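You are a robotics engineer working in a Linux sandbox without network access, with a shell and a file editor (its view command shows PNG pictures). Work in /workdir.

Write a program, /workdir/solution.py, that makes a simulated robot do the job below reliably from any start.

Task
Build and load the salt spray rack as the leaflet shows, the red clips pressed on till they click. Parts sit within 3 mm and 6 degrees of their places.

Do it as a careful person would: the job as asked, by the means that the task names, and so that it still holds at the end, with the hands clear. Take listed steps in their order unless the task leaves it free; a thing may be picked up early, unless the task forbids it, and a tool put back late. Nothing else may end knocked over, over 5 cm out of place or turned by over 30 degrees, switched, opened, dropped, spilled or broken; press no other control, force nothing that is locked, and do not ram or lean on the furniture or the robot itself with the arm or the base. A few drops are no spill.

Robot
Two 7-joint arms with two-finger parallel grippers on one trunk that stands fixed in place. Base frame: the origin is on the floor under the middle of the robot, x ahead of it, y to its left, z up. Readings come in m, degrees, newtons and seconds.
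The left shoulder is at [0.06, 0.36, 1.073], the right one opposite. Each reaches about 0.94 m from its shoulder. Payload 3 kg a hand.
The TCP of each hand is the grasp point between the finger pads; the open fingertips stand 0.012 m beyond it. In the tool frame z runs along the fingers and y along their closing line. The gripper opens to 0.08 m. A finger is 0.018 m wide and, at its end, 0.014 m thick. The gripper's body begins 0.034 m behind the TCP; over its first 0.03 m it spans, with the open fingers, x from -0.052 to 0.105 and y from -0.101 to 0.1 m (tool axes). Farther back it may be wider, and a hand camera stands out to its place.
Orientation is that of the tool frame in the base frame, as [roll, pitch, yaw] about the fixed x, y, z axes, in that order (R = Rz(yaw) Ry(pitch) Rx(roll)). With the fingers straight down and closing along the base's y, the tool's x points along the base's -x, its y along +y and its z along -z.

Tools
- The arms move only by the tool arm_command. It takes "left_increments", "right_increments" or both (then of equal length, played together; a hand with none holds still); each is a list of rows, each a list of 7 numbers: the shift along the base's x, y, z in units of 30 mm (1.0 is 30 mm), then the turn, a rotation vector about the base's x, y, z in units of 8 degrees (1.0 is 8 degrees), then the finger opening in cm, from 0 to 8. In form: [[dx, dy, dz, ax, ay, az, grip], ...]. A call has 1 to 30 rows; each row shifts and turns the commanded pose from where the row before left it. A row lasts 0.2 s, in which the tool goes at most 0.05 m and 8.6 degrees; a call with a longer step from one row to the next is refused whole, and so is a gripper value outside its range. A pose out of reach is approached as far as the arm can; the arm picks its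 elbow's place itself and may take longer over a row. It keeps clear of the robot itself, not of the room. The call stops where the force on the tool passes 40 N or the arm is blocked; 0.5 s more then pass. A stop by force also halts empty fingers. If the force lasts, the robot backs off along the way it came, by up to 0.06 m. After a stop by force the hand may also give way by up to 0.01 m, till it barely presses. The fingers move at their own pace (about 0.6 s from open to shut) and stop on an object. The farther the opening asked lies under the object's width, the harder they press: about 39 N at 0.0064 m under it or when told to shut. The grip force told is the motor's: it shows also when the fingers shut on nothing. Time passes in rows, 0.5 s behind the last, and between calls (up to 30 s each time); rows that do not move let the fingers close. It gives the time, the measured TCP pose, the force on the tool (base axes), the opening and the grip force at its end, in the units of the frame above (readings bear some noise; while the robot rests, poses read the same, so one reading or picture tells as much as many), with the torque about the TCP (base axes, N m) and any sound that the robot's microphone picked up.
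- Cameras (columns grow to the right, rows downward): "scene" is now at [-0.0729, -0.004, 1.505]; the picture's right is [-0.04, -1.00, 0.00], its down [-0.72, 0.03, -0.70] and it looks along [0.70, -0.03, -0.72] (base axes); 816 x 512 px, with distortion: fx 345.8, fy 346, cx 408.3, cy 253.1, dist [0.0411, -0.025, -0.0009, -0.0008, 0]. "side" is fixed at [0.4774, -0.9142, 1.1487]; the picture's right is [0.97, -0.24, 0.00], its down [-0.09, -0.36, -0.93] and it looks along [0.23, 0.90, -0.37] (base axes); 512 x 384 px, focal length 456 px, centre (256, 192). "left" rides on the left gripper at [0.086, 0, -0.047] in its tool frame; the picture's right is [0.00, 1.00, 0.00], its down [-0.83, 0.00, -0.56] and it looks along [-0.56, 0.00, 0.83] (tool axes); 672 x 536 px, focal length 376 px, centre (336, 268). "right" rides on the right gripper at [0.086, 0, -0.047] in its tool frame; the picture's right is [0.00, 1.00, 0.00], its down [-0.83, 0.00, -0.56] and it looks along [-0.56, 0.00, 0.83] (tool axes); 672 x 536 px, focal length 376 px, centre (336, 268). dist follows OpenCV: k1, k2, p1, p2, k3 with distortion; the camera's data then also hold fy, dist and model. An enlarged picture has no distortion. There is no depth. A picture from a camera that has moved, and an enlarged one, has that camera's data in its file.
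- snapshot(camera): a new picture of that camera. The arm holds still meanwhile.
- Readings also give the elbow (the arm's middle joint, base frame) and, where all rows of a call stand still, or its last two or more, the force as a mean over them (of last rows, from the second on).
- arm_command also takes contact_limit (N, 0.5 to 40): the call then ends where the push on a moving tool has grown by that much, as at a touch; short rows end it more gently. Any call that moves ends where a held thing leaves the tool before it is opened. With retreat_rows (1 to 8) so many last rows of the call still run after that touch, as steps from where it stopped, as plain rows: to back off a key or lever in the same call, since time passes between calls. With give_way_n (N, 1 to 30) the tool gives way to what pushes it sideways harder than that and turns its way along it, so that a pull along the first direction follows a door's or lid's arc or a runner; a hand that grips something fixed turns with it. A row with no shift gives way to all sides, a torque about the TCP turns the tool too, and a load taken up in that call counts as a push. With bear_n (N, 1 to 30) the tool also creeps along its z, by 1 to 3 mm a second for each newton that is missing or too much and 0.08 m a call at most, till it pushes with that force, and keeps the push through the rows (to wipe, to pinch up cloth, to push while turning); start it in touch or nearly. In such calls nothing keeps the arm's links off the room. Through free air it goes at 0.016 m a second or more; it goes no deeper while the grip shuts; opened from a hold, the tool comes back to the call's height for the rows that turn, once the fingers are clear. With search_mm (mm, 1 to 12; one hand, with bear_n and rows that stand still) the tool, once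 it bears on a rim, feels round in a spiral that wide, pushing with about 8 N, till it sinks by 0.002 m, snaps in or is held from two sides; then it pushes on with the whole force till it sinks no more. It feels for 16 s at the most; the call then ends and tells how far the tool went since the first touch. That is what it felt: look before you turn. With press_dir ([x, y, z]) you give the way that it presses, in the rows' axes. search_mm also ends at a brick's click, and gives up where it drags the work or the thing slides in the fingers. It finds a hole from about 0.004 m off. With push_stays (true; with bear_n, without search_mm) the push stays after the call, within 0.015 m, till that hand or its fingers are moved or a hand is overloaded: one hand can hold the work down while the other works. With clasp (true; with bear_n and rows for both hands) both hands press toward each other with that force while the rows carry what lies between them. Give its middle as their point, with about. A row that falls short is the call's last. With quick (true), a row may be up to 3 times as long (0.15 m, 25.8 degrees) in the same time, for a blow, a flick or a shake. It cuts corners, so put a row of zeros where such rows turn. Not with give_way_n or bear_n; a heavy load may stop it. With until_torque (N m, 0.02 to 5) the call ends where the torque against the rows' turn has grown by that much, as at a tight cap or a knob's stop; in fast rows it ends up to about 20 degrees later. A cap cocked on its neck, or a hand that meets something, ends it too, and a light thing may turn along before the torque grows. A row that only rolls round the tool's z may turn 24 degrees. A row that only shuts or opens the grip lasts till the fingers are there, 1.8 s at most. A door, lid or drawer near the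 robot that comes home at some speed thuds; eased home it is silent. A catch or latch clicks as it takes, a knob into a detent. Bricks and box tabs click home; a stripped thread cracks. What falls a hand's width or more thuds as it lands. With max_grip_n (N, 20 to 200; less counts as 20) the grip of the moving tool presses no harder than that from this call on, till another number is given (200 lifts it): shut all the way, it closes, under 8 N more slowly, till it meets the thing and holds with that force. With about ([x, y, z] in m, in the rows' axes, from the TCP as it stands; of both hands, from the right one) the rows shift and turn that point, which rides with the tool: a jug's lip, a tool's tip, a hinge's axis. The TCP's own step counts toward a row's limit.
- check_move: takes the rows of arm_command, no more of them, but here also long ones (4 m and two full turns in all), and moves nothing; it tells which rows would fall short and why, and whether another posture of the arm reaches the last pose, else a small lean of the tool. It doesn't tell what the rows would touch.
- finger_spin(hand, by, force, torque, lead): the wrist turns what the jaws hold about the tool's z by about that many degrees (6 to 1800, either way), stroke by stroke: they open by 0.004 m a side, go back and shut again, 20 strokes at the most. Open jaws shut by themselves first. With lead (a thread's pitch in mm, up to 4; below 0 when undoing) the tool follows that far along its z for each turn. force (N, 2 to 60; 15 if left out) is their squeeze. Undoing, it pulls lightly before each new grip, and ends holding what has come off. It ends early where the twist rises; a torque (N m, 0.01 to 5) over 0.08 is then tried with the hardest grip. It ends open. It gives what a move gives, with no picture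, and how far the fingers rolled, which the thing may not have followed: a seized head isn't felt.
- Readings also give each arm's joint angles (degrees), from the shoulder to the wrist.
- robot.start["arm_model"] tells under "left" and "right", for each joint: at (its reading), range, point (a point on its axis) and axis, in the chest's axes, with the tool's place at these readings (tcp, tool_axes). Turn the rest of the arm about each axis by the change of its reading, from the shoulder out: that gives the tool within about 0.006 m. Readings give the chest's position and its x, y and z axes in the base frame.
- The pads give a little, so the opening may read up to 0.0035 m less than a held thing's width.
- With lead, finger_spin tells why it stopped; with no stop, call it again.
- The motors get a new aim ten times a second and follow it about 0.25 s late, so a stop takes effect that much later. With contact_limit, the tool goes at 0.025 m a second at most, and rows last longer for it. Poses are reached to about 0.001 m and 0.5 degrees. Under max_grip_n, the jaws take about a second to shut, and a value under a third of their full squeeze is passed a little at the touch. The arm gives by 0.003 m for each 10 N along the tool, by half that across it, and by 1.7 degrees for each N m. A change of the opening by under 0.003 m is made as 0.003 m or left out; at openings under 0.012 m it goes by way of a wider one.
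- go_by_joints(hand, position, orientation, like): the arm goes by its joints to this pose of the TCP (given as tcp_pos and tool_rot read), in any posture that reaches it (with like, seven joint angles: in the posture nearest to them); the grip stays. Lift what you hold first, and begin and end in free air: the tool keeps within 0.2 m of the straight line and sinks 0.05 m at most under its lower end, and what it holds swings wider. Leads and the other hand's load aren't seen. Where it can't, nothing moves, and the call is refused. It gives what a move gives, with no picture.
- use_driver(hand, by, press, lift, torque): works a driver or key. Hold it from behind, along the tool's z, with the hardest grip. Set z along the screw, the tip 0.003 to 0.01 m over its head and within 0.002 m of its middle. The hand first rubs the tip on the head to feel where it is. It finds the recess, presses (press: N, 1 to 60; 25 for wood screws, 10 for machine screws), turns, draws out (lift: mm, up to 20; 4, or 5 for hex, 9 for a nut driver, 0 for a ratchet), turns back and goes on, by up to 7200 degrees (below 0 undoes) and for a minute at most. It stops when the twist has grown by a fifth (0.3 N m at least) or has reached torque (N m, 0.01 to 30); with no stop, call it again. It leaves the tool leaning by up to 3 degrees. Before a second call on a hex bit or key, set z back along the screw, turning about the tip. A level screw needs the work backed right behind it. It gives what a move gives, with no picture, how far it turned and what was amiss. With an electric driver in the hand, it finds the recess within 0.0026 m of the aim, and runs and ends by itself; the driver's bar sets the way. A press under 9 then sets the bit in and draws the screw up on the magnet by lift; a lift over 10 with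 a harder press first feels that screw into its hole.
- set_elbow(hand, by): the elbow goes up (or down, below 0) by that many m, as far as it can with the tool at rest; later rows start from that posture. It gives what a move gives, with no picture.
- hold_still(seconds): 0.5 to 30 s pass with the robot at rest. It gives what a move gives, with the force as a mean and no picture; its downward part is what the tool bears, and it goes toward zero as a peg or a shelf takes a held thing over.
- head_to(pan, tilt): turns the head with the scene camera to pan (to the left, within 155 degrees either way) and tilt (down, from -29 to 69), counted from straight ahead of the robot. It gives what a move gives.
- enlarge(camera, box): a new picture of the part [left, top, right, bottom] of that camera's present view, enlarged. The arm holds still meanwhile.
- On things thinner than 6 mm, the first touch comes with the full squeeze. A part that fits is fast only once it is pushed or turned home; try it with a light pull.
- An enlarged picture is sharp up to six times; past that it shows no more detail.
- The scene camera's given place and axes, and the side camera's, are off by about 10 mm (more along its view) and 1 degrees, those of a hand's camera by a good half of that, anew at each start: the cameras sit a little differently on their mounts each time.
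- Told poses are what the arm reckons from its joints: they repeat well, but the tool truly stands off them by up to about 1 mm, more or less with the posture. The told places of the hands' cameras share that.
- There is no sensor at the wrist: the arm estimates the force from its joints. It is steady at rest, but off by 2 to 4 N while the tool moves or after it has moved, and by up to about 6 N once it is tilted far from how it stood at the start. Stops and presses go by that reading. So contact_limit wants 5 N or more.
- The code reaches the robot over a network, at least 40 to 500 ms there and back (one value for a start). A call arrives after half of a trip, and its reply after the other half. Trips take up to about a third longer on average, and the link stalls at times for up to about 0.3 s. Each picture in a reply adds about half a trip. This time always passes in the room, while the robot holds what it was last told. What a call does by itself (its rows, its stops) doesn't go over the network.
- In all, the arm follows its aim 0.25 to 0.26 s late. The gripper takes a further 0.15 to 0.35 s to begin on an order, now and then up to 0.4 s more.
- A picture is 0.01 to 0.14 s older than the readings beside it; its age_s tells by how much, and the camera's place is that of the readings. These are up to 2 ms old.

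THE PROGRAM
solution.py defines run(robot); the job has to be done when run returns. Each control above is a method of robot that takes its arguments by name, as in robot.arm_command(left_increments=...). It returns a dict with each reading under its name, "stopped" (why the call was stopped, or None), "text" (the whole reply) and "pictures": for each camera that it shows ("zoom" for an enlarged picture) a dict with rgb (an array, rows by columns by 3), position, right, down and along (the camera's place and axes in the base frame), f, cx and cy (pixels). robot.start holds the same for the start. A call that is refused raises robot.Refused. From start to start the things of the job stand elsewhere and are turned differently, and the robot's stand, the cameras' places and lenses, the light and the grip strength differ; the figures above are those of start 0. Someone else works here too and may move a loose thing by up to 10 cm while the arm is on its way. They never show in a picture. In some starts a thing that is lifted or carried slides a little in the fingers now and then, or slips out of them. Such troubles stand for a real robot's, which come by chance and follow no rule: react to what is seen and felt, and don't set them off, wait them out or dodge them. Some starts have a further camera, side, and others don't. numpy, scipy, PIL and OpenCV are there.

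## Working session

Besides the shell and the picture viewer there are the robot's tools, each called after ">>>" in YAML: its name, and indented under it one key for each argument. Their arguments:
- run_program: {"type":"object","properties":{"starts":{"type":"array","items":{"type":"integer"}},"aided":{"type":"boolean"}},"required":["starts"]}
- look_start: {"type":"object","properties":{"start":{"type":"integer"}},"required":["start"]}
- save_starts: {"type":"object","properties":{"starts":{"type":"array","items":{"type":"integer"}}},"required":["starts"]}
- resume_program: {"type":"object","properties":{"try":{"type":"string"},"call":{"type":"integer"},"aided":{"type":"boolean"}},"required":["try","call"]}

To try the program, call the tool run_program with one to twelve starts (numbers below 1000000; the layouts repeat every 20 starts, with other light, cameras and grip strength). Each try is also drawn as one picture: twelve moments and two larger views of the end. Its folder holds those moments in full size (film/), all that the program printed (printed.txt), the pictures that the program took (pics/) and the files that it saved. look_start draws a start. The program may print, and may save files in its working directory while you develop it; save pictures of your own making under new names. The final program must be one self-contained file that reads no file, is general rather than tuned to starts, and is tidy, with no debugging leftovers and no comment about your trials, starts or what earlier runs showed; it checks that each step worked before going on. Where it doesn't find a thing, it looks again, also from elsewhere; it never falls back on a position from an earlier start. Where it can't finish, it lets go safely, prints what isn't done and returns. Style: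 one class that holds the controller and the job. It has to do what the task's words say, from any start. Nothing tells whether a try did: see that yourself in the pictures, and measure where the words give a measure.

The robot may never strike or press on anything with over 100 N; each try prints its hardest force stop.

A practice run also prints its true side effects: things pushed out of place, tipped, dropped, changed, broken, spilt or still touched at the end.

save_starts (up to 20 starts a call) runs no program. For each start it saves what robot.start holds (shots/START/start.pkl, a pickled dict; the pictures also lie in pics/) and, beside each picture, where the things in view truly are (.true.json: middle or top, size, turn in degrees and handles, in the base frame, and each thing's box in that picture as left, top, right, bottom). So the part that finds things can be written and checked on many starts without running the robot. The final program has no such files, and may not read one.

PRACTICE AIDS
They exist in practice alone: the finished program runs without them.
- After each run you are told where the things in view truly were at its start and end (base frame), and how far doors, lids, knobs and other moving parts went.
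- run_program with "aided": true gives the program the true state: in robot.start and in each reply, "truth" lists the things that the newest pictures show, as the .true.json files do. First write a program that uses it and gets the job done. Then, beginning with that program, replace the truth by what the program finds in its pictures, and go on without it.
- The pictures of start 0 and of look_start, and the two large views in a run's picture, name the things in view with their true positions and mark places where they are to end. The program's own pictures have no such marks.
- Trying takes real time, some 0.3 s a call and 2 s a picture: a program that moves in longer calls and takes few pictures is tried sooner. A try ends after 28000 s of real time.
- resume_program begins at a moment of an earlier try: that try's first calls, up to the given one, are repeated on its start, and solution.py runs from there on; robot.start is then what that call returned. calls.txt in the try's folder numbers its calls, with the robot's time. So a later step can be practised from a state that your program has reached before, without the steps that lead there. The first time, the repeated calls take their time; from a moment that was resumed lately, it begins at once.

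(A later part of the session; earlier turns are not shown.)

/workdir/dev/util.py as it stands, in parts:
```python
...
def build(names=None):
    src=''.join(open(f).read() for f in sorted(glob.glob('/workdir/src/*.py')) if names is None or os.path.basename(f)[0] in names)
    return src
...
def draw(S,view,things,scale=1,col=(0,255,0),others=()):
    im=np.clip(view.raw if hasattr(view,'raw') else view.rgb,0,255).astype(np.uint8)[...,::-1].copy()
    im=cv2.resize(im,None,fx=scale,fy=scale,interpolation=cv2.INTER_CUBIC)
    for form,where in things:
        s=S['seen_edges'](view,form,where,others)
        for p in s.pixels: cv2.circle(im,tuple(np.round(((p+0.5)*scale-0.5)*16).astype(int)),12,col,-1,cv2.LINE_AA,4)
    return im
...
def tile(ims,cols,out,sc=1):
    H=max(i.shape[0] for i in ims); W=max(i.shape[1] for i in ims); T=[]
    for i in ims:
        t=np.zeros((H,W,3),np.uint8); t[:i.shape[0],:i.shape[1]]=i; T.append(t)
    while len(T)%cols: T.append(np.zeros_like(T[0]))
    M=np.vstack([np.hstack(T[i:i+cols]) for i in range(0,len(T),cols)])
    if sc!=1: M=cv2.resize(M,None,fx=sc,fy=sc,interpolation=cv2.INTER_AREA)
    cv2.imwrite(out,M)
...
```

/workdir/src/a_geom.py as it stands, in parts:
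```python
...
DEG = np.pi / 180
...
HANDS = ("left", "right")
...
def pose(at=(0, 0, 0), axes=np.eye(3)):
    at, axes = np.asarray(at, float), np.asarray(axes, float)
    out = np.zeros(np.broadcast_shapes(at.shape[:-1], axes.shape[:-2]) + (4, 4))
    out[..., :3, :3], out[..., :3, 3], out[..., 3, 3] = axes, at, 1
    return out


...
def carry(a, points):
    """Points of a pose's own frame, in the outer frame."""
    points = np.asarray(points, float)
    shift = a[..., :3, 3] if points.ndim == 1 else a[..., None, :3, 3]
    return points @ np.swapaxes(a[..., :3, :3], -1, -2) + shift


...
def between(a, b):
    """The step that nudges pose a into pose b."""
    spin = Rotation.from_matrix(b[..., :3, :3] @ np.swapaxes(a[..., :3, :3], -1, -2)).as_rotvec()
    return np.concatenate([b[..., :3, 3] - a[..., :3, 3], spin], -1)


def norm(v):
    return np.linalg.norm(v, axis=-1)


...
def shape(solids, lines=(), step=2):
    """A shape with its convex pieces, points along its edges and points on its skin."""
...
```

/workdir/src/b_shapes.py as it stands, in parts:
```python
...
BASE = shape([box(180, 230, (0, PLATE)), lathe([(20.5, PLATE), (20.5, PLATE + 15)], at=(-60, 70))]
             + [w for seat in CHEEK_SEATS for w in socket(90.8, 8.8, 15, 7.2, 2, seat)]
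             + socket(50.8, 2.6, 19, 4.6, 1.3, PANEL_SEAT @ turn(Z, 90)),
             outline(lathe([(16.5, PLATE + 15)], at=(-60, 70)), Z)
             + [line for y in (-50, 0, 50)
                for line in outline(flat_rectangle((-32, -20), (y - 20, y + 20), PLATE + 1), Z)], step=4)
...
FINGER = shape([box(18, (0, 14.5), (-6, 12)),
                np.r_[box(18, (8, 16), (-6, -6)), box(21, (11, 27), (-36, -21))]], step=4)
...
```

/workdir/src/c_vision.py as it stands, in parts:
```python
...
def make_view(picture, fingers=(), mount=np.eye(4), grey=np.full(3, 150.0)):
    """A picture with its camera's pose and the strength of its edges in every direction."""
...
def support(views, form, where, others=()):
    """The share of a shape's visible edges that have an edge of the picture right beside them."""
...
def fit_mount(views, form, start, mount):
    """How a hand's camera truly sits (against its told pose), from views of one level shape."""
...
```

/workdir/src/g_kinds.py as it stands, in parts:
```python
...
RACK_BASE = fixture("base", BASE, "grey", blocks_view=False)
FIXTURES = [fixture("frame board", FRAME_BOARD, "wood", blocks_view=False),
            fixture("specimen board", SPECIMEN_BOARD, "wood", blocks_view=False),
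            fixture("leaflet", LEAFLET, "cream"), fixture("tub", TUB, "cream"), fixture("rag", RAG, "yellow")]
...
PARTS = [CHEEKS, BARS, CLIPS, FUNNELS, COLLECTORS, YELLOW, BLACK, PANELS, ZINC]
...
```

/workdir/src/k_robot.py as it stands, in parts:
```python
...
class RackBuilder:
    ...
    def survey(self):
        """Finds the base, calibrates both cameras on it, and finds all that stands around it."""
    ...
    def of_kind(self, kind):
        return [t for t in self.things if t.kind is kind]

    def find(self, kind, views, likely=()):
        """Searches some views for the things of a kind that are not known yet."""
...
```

```bash
cd /workdir && cat > dev/off.py <<'EOF'
import sys, os, pickle, glob, json, time
sys.path.insert(0,'/workdir/dev')
from util import *
S=globals()
exec(build())
class Fake:
    def __init__(s,start): s.start=start
def load(st):
    f=sorted(glob.glob(f'/workdir/runs/00[789]_start{st}/survey.pkl'))[-1]
    d=pickle.load(open(f,'rb'))
    b=RackBuilder(Fake(d['start']))
    for h in HANDS: b.cameras[h]=Record(**d['cams'][h])
    views=[]
    for p,h,fs in zip(d['pics'],d['hands'],d['fingers']):
        v=make_view(p,[Record(shape=FINGER,pose=q) for q in fs],b.cameras[h].mount,b.cameras[h].grey); v.raw=p['rgb']; v.hand=h; views.append(v)
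    b.base=Record(kind=RACK_BASE,shape=BASE,pose=d['base'],seat=None); b.bench=d['base'][2,3]; b.things=[b.base]
    return b,views
NAMES={'rack cheek':'cheek','hanger bar':'bar','zinc sample bolt':'zinc bolt','passivated sample bolt':'yellow bolt','oxide sample bolt':'black bolt','fog collector':'collector','fog funnel':'funnel','reference panel':'panel','locking clip':'clip','specimen board':'specimen board','frame board':'frame board'}
def truth(st):
    out=[]
    for f in glob.glob(f'/workdir/shots/{st}/pics/*.true.json'):
        for t in json.load(open(f))['things']:
            if not any(o['name']==t['name'] and o['centre']==t['centre'] for o in out): out.append(t)
    return out
def centre(t):
    return carry(t.pose,(t.shape.low+t.shape.high)/2)
def compare(st,things,verbose=True):
    T=[t for t in truth(st) if t['name'] in NAMES]; bad=0; errs=[]
    for t in T:
        mine=[m for m in things if m.kind.name==NAMES[t['name']]]
        if not mine: print('   MISSING',t['name'],t['centre']); bad+=1; continue
        def cen(m):
            c=carry(m.pose,m.shape.corners); return [(c.min(0)+c.max(0))/2, centre(m)]
        m=min(mine,key=lambda m:min(norm(c-t['centre']) for c in cen(m)))
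        e=min(((c-t['centre']) for c in cen(m)),key=norm)*1000
        tilt=np.degrees(np.arccos(np.clip(m.pose[2,2],-1,1)))
        tt=t['tilt']
        dt=min(abs(tilt-tt),abs(180-tilt-tt) if m.kind.name in('bar','panel') else 999)
        errs.append(norm(e))
        if norm(e)>3 or dt>6: print('   OFF',t['name'],t['centre'],np.round(e,1),'tilt %.0f vs %s'%(tilt,tt)); bad+=1
    return bad,errs
EOF
cat > dev/t9.py <<'EOF'
from off import *
for st in map(int,sys.argv[1:]):
    b,views=load(st); t0=time.process_time(); log=[]
    orig=b.candidates
    def cand(kind,views,likely):
        for s,w in orig(kind,views,likely):
            log.append((kind.name,s)); yield s,w
    b.candidates=cand
    for kind in FIXTURES+PARTS: b.find(kind,views)
    print('start',st,'time %.0f'%(time.process_time()-t0),'missing',[k.name for k in FIXTURES+PARTS if len(b.of_kind(k))<k.count])
    last=None; s=''
    for n,x in log: s+=(' | '+n if n!=last else '')+' %.2f'%x; last=n
    print('  ',s)
    bad,errs=compare(st,b.things); print('   mean err %.1f'%np.mean(errs),flush=True)
    pickle.dump([(t.kind.name,t.pose) for t in b.things],open(f'/workdir/tmp/things{st}.pkl','wb'))
EOF
cd dev && export OMP_NUM_THREADS=1 OPENBLAS_NUM_THREADS=1 && (python t9.py 0 1 2 3 4 > ../tmp/o1.txt 2>&1 & python t9.py 5 6 7 8 9 > ../tmp/o2.txt 2>&1; wait; cat ../tmp/o1.txt ../tmp/o2.txt)
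```

```text
start 0 time 47 missing ['zinc bolt']
    | frame board 1.31 | specimen board 1.62 | leaflet 1.63 | tub 1.36 | rag 1.20 | cheek 1.11 1.15 1.02 1.18 0.79 1.19 0.90 1.16 1.15 1.16 | bar 1.32 1.35 1.31 | clip 0.95 1.04 1.15 1.15 1.10 1.33 1.09 0.70 0.88 0.89 | funnel 1.09 1.11 1.13 1.09 1.10 1.08 1.13 0.89 1.12 1.08 | collector 0.71 1.20 1.20 | yellow bolt 1.17 1.19 0.46 0.64 0.23 1.19 0.64 0.62 0.96 0.71 | black bolt 1.26 1.10 0.62 0.65 0.66 0.65 0.71 0.75 0.79 0.00 | panel 1.20 1.03 0.95 1.10 0.89 0.91 0.95 1.22 | zinc bolt 0.82 0.84 0.94 0.92 1.04 1.04 0.80 0.99 0.71 0.85
   OFF zinc sample bolt [0.768, -0.295, 0.774] [-152.5 -158.2  -23. ] tilt 95 vs 0
   OFF zinc sample bolt [0.614, -0.454, 0.748] [-0.6 -0.4  1.2] tilt 95 vs 86
   OFF reference panel [0.735, -0.378, 0.783] [ 49.2 668.3 -40.2] tilt 88 vs 0
   OFF frame board [0.694, 0.216, 0.751] [   6.8 -525.4   -0.6] tilt 0 vs 0
   mean err 89.8
start 1 time 27 missing []
    | frame board 1.57 | specimen board 1.56 | leaflet 1.59 | tub 1.34 | rag 1.28 | cheek 1.30 0.96 1.30 | bar 1.36 1.29 | clip 1.21 1.40 | funnel 1.19 1.23 | collector 0.65 1.34 | yellow bolt 1.22 1.16 0.97 0.83 0.80 0.71 0.40 0.56 0.87 0.45 | black bolt 0.75 1.08 0.80 0.71 0.69 0.68 1.16 0.79 0.88 0.60 | panel 1.21 | zinc bolt 0.79 0.92 0.93 0.90 0.81 1.28 1.14 1.22
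   mean err 1.8
start 2 time 31 missing []
    | frame board 1.32 | specimen board 1.63 | leaflet 1.53 | tub 1.15 1.15 0.47 | rag 1.17 0.44 1.18 | cheek 0.83 1.06 0.96 1.01 0.95 0.83 0.89 1.09 1.17 1.01 | bar 1.37 1.36 | clip 1.25 1.37 | funnel 1.21 | collector 0.87 0.00 1.01 1.23 | yellow bolt 1.04 1.04 1.15 0.84 0.61 0.64 0.85 0.52 0.50 0.69 | black bolt 1.31 1.21 | panel 1.30 | zinc bolt 1.27 0.88 0.98 1.09 1.23
   OFF fog collector [0.785, -0.24, 0.778] [-0.5  0.7 -0.2] tilt 180 vs 0
   OFF frame board [0.765, 0.222, 0.751] [ -15.4 -531.6   -1.3] tilt 0 vs 0
   mean err 34.3
start 3 time 53 missing ['black bolt', 'zinc bolt']
    | frame board 1.44 | specimen board 0.97 1.49 | leaflet 1.48 | tub 0.53 0.53 1.34 | rag 1.20 | cheek 1.26 0.94 0.96 0.90 1.26 | bar 1.27 1.31 1.30 1.31 | clip 1.14 1.15 1.31 1.14 1.09 0.99 1.14 1.15 0.50 0.72 | funnel 1.12 1.12 1.12 1.16 1.14 1.14 1.12 1.13 1.12 1.16 | collector 1.06 1.12 0.00 0.00 0.92 0.96 0.98 0.73 0.99 0.96 | yellow bolt 1.04 0.89 1.11 0.89 0.83 0.90 0.85 0.86 0.74 0.81 | black bolt 1.16 1.17 0.83 0.84 0.75 0.76 0.00 0.00 0.76 0.71 | panel 1.15 0.80 0.79 1.09 0.69 1.11 0.96 0.76 0.87 0.98 1.03 | zinc bolt 0.90 0.89 0.91 1.28 0.89 0.82 0.83 0.95 0.84 0.70
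   OFF zinc sample bolt [0.623, -0.307, 0.774] [ 20.8 -78.   -8.3] tilt 1 vs 0
   OFF oxide sample bolt [0.664, -0.251, 0.774] [196.5 -31.2 -27.5] tilt 86 vs 0
   OFF fog collector [0.732, -0.178, 0.778] [ 1.6 -0.6  1.5] tilt 180 vs 0
   mean err 18.7
start 4 time 47 missing []
    | frame board 1.33 | specimen board 1.50 | leaflet 1.71 | tub 1.46 | rag 1.14 1.14 0.58 | cheek 0.91 0.92 0.98 1.28 0.00 1.21 | bar 1.36 1.32 | clip 1.26 1.15 1.15 0.99 1.23 1.22 1.15 1.15 1.42 0.95 | funnel 1.18 1.20 | collector 1.16 1.14 0.00 0.86 0.55 0.41 1.15 0.00 0.55 0.55 | yellow bolt 1.08 0.86 1.04 0.81 0.83 0.80 0.91 0.77 0.75 0.80 | black bolt 1.34 0.76 1.04 0.90 0.78 0.82 1.21 | panel 1.18 1.09 0.83 0.87 0.87 0.87 1.11 1.06 0.93 0.79 1.06 | zinc bolt 0.87 1.24 0.93 1.20 0.96 0.81 0.68 0.80 0.70 0.84
   OFF oxide sample bolt [0.721, -0.324, 0.774] [-142.9 -182.6   -6.4] tilt 1 vs 0
   OFF locking clip [0.878, 0.159, 0.748] [-1.2 -2.8  0. ] tilt 92 vs 90
   mean err 16.4
start 5 time 48 missing ['yellow bolt', 'zinc bolt']
    | frame board 1.31 | specimen board 1.47 | leaflet 1.58 | tub 1.51 | rag 1.05 0.48 0.29 | cheek 1.17 1.19 1.14 1.19 1.06 1.19 1.06 1.02 0.99 0.91 | bar 0.84 1.06 1.01 1.06 0.84 0.91 0.79 1.07 0.89 1.01 | clip 0.90 1.36 1.18 1.14 1.19 1.27 1.08 0.53 1.10 0.94 | funnel 1.21 | collector 1.16 1.18 0.00 0.73 0.83 0.67 0.00 1.17 0.70 0.00 | yellow bolt 1.05 0.98 0.71 0.64 0.80 0.00 1.04 0.00 1.00 0.78 | black bolt 0.95 1.20 0.70 0.81 0.77 1.15 0.80 0.83 1.15 0.85 | panel 1.14 0.96 1.26 | zinc bolt 0.81 0.95 0.95 0.78 1.22 0.79 0.78 0.67 0.64 0.88
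   OFF rack cheek [0.623, 0.34, 0.785] [-0.5  3.3 -0.3] tilt 2 vs 0
   OFF rack cheek [0.625, 0.275, 0.785] [-1.4  2.6 -0.5] tilt 0 vs 0
   OFF hanger bar [0.825, 0.248, 0.759] [ 4.4 18.7 -4.7] tilt 8 vs 7
   OFF zinc sample bolt [0.69, -0.344, 0.774] [170.    4.3  -8. ] tilt 1 vs 0
   OFF passivated sample bolt [0.665, -0.19, 0.774] [-78.4  67.6  -8.2] tilt 0 vs 0
   OFF oxide sample bolt [0.709, -0.212, 0.774] [186.4   5.5  -8. ] tilt 1 vs 0
   OFF fog collector [0.729, -0.121, 0.77] [ 0.9  1.5 -0.7] tilt 127 vs 53
   OFF reference panel [0.735, -0.328, 0.783] [ 46.9 673.2 -36.9] tilt 90 vs 0
   OFF frame board [0.691, 0.258, 0.751] [  10.4 -516.7   -0.9] tilt 0 vs 0
   mean err 105.9
start 6 time 43 missing []
    | frame board 1.27 | specimen board 1.13 1.53 | leaflet 1.61 | tub 0.66 0.63 1.36 | rag 1.13 0.46 1.17 | cheek 0.91 1.06 0.85 0.98 0.00 1.21 1.09 0.83 1.21 | bar 1.39 1.37 | clip 1.19 1.36 1.19 1.19 0.50 0.50 1.37 0.95 1.19 0.78 | funnel 1.15 1.19 1.18 1.13 1.19 1.13 1.13 1.13 0.74 1.15 | collector 1.33 | yellow bolt 1.20 1.27 0.78 0.85 0.83 0.76 0.82 0.83 0.75 0.88 | black bolt 1.34 0.74 0.91 0.72 1.25 | panel 1.28 | zinc bolt 1.03 1.31 0.96 0.97 0.82 0.81 0.76 1.19 0.75 0.73
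   OFF frame board [0.76, 0.265, 0.751] [  -9.5 -525.7   -1.5] tilt 0 vs 0
   mean err 34.0
start 7 time 37 missing ['zinc bolt']
    | frame board 1.33 | specimen board 1.56 | leaflet 1.49 | tub 1.24 | rag 1.15 1.19 0.41 | cheek 1.20 1.03 1.08 1.15 0.97 1.17 1.19 0.91 0.87 0.97 | bar 1.27 1.26 0.95 1.30 1.28 1.34 | clip 1.24 1.26 | funnel 1.25 | collector 1.25 | yellow bolt 1.26 1.14 0.81 0.64 1.08 0.33 0.53 0.37 0.47 0.80 | black bolt 1.16 1.35 0.78 0.78 0.72 0.69 0.00 0.69 0.89 0.71 | panel 1.26 | zinc bolt 0.87 0.93 0.89 0.86 0.92 0.76 0.68 0.77 0.78 0.70
   OFF hanger bar [0.864, 0.327, 0.746] [ 0.4 -0.6 -2.9] tilt 3 vs 0
   MISSING zinc sample bolt [0.777, -0.315, 0.774]
   MISSING zinc sample bolt [0.681, -0.351, 0.774]
   OFF fog collector [0.735, -0.19, 0.778] [-0.5 -0.5 -1.4] tilt 180 vs 0
   mean err 2.0
start 8 time 37 missing ['zinc bolt']
    | frame board 1.09 1.55 | specimen board 1.33 | leaflet 1.58 | tub 1.37 | rag 1.16 0.41 0.35 | cheek 1.40 1.16 1.03 1.07 1.35 | bar 1.32 1.27 | clip 1.22 1.18 1.18 1.25 | funnel 1.05 1.06 1.03 1.08 1.05 1.05 1.06 1.06 0.99 1.04 | collector 1.21 | yellow bolt 1.01 1.02 1.21 0.79 0.75 0.47 0.62 0.75 1.03 1.04 | black bolt 1.20 0.77 0.64 0.79 1.22 | panel 1.32 | zinc bolt 0.82 0.84 0.79 0.86 0.99 1.26 0.87 0.76 0.79 0.80
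   OFF zinc sample bolt [0.636, -0.343, 0.774] [-82.8  29.4  -7.7] tilt 0 vs 0
   mean err 7.1
start 9 time 33 missing ['zinc bolt']
    | frame board 1.29 | specimen board 1.13 1.59 | leaflet 1.55 | tub 1.43 | rag 1.21 | cheek 1.09 1.26 0.93 0.95 1.04 1.29 | bar 0.97 1.30 1.37 | clip 0.91 1.36 1.28 | funnel 1.18 1.18 1.16 1.15 1.19 1.18 1.18 0.61 1.25 | collector 1.25 | yellow bolt 1.19 1.13 0.89 0.90 0.63 0.52 0.79 1.23 1.18 1.19 | black bolt 0.52 1.23 0.80 1.27 | panel 1.32 | zinc bolt 0.97 0.96 0.91 0.84 1.33 0.77 0.90 0.88 0.75 0.87
   OFF zinc sample bolt [0.74, -0.369, 0.774] [-153.5   76.4   -9.2] tilt 0 vs 0
   OFF fog collector [0.785, -0.24, 0.778] [ 0.3  0.2 -0.8] tilt 180 vs 0
   mean err 11.7
```

```bash
cd /workdir/dev && cat > v1.py <<'EOF'
from off import *
st=int(sys.argv[1]); idx=list(map(int,sys.argv[2].split(',')))
b,views=load(st)
kinds={k.name:k for k in FIXTURES+PARTS+[RACK_BASE]}
T=[(kinds[n].shape,p) for n,p in pickle.load(open(f'/workdir/tmp/things{st}.pkl','rb'))] if len(sys.argv)<4 else []
tile([draw(S,views[i],T,1.4) for i in idx],2,'../tmp/a.png')
EOF
python v1.py 7 12,13,14,15 raw
```

```text
(no output)
```

View /workdir/tmp/a.png

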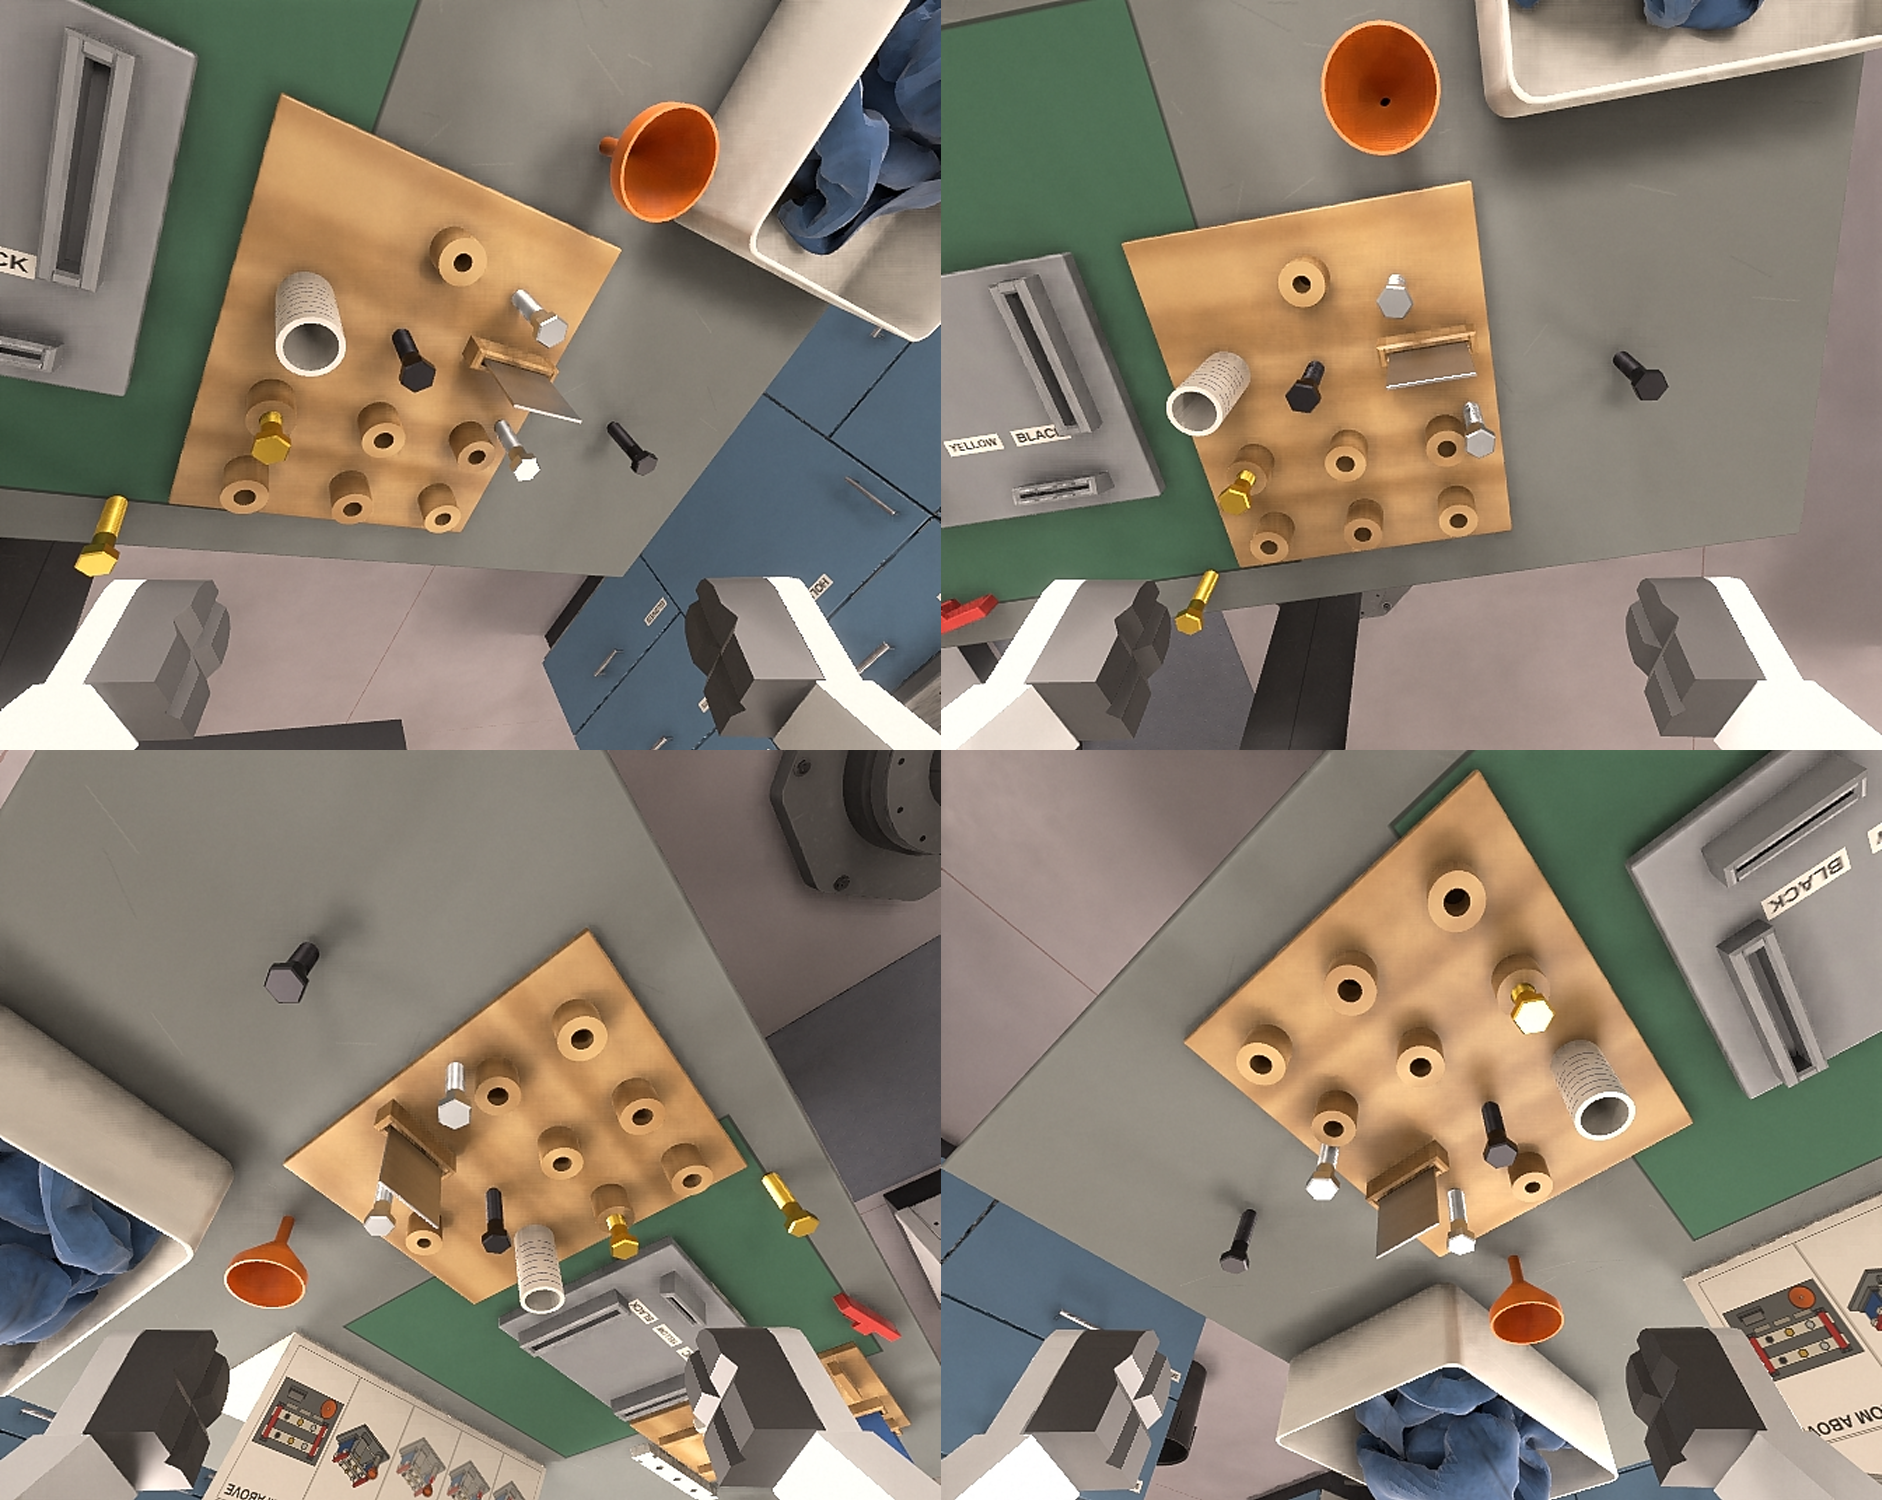

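```bash
cd /workdir/dev && python v1.py 5 4,5,6,7
```

```text
(no output)
```

View /workdir/tmp/a.png

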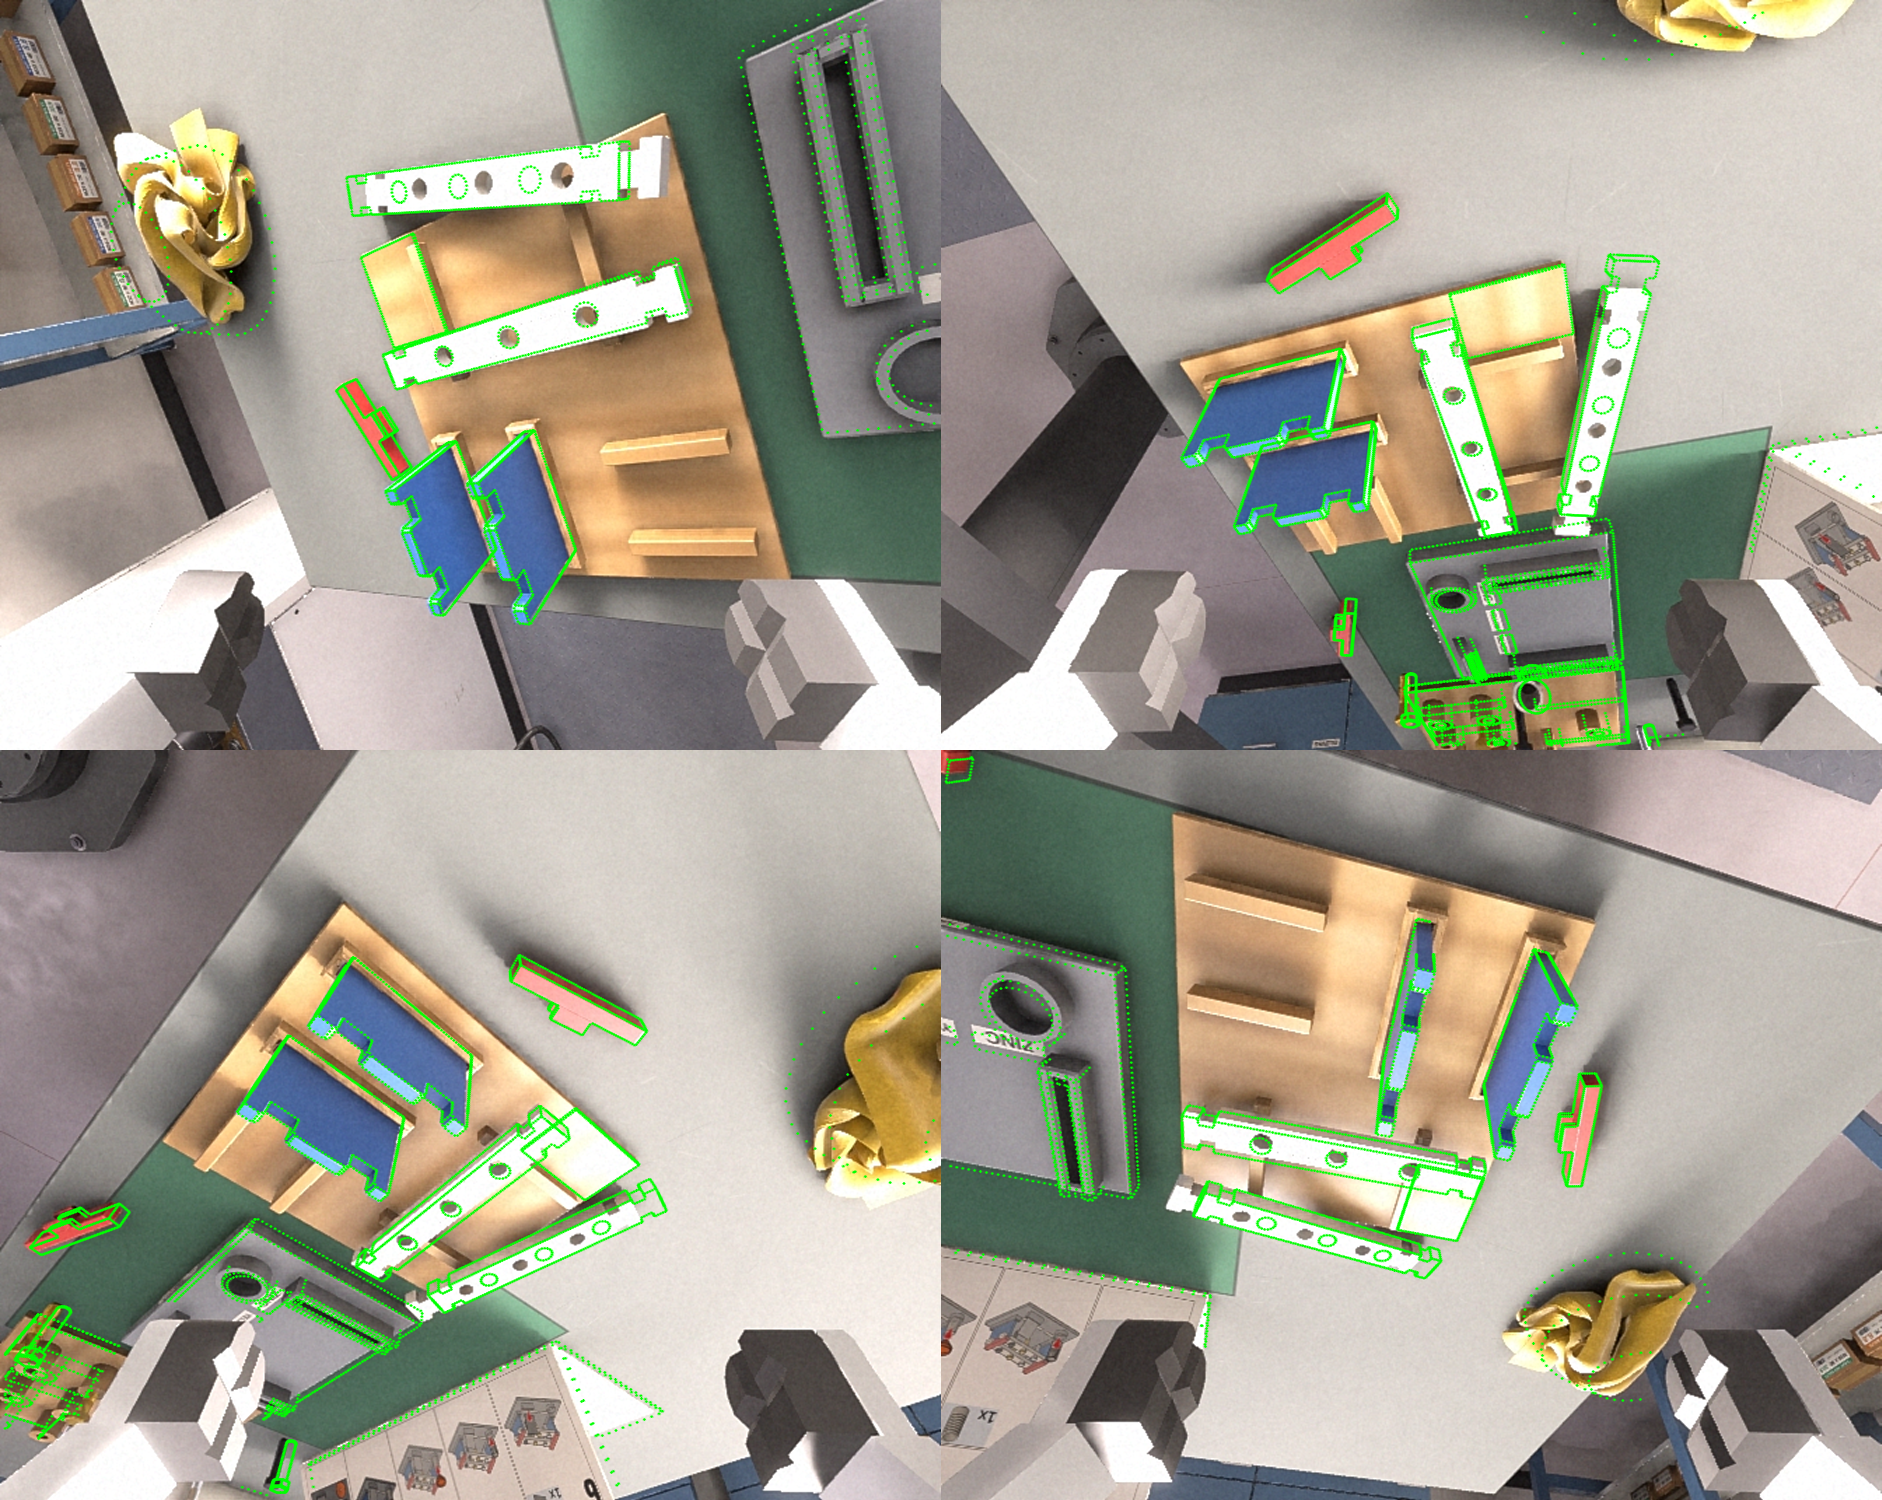

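```bash
cd /workdir/dev && cat > t10.py <<'EOF'
from off import *
for st in range(20):
    b,views=load(st); s='%2d'%st
    for k,h in enumerate(HANDS):
        vs=views[8*k:8*k+4]
        m,w=fit_mount(vs,BASE,b.base.pose,b.cameras[h].mount)
        d=between(np.eye(4),b.cameras[h].mount)
        s+=' | %s mount %s %s base %s sup %.2f'%(h[0],np.round(d[:3]*1000,1),np.round(d[3:]/DEG,1),np.round((w[:3,3]-np.round(w[:3,3],2))*1000,1),support(vs,BASE,w))
    print(s,flush=True)
EOF
python t10.py; python v1.py 5 0,1,2,3
```

```text
 0 | l mount [-2.3 -1.7  1. ] [ 0.4 -0.8  0. ] base [ 0.5 -1.1 -2.4] sup 0.74 | r mount [-2.4 -2.1  2.5] [ 0.1 -0.4  0.5] base [ 0.9  1.  -0.8] sup 0.76
 1 | l mount [-2.2  1.  -1.2] [ 0.8 -0.  -0.1] base [-0.5  0.7 -2.9] sup 0.76 | r mount [-3.5  1.5  1.6] [ 0.2  0.7 -0. ] base [-0.5  0.6 -2.3] sup 0.75
 2 | l mount [-2.8  2.7  7.7] [-0.  -0.2  0.3] base [ 0.5 -0.7 -0.5] sup 0.72 | r mount [-1.8  0.1 -3.8] [ 0.3 -0.3  0.3] base [-0.3  0.7 -1.6] sup 0.78
 3 | l mount [2.3 1.8 3.1] [0.4 0.  0.3] base [0.8 0.  0.2] sup 0.72 | r mount [-4.4  6.5 -1.8] [ 0.   0.  -0.1] base [-0.5 -0.1 -1.3] sup 0.77
 4 | l mount [-5.7 -1.7 -4.7] [-0.3 -0.7 -0. ] base [-0.6 -1.1  1. ] sup 0.75 | r mount [ 0.1 -1.2 -3.9] [0.1 0.1 0.2] base [-0.6  0.2 -0.6] sup 0.77
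 5 | l mount [-2.4 -0.4  8.9] [-0.2 -0.6 -0.2] base [-0.3 -0.3 -1.7] sup 0.73 | r mount [-0.7  1.4  7. ] [-0.  -0.3  0.1] base [ 1.1  1.3 -1. ] sup 0.71
 6 | l mount [ 2.1  1.2 12.4] [-0.   0.5  0.1] base [ 0.8  0.8 -2. ] sup 0.75 | r mount [1.4 2.4 4.2] [ 0.3 -0.3 -0.4] base [ 0.5 -0.7 -1.3] sup 0.76
 7 | l mount [ 0.1  3.6 -1.7] [ 0.7 -0.2 -0.1] base [-0.  -0.  -3.3] sup 0.75 | r mount [ 1.9 -1.   8.9] [-0.   0.3  0.2] base [ 0.2 -0.1 -2.1] sup 0.79
 8 | l mount [2.9 1.3 0.8] [ 0.3 -0.  -0.3] base [-0.3 -0.1 -0.6] sup 0.78 | r mount [ 5.9 -0.4  9.1] [-0.   0.1 -0.4] base [2.1 1.3 0.2] sup 0.75
 9 | l mount [ 4.9  0.3 -4.4] [0.2 0.4 0. ] base [ 0.5  0.1 -0.3] sup 0.82 | r mount [0.8 3.9 1.9] [ 0.4  0.4 -0. ] base [-0.1  0.4 -2. ] sup 0.76
10 | l mount [0.9 8.8 4.2] [ 0.2 -0.3 -0.1] base [0.4 0.6 0.2] sup 0.73 | r mount [-2.8  2.5 -0.4] [ 0.3 -0.1  0.4] base [-0.1  0.2 -0.8] sup 0.75
11 | l mount [ -0.6   3.  -11.2] [-0.4  0.3  0.5] base [-0.   0.2 -1. ] sup 0.77 | r mount [ 0.2  0.  -6.8] [0.2 0.1 0.3] base [ 0.8  1.7 -2.5] sup 0.77
12 | l mount [-4.5 -0.9 21.7] [ 0.3 -0.3  0.3] base [ 0.  -0.4 -0.2] sup 0.77 | r mount [-5.4 -0.  -0.1] [0.4 0.1 0.4] base [-0.1  1.8 -3.5] sup 0.77
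13 | l mount [  0.1 -13.2   2.5] [-0.1 -0.1  0.3] base [ 1.1  0.1 -0.7] sup 0.75 | r mount [ -0.7   0.7 -12.2] [-0.1  0.9 -0.6] base [-0.2  1.3  1. ] sup 0.77
14 | l mount [0.5 4.  5.6] [-0.3 -0.5  0.3] base [ 1.  -1.4  0.8] sup 0.72 | r mount [2.4 3.2 0.8] [-0.5 -0.   0.1] base [-0.   0.5 -1.2] sup 0.76
15 | l mount [ 1.5  0.2 12. ] [-0.2 -0.3 -0. ] base [ 0.4  0.6 -0.2] sup 0.73 | r mount [0.8 4.9 2.4] [-0.3 -0.2  0.1] base [ 1.4 -0.5  0. ] sup 0.78
16 | l mount [-6.1  1.3  3.7] [-0.2 -0.4  0. ] base [ 0.3  0.6 -0.3] sup 0.74 | r mount [-0.1  3.1 -0.2] [0.4 0.4 0.1] base [ 1.5  0.2 -1.4] sup 0.75
17 | l mount [ 3.4 -0.2  7.2] [ 0.3 -0.2  0.2] base [ 0.6 -0.2 -0.3] sup 0.79 | r mount [-3.2 -0.6 -1.5] [ 0.5 -0.4 -0.5] base [-1.   0.1 -1.5] sup 0.76
18 | l mount [ 5.1 -1.5 -4. ] [ 0.6  0.2 -0.1] base [0.6 0.8 0.2] sup 0.74 | r mount [-2.1 -2.2 -3.1] [-0.  -0.1 -0.2] base [-0.4  0.  -2. ] sup 0.75
19 | l mount [-2.8  1.9 -6.3] [ 0.5 -0.1 -0.1] base [ 1.5 -0.   0.8] sup 0.76 | r mount [-4.5  0.   9.8] [0.7 0.2 0.2] base [-0.3 -1.4 -1.3] sup 0.77
```

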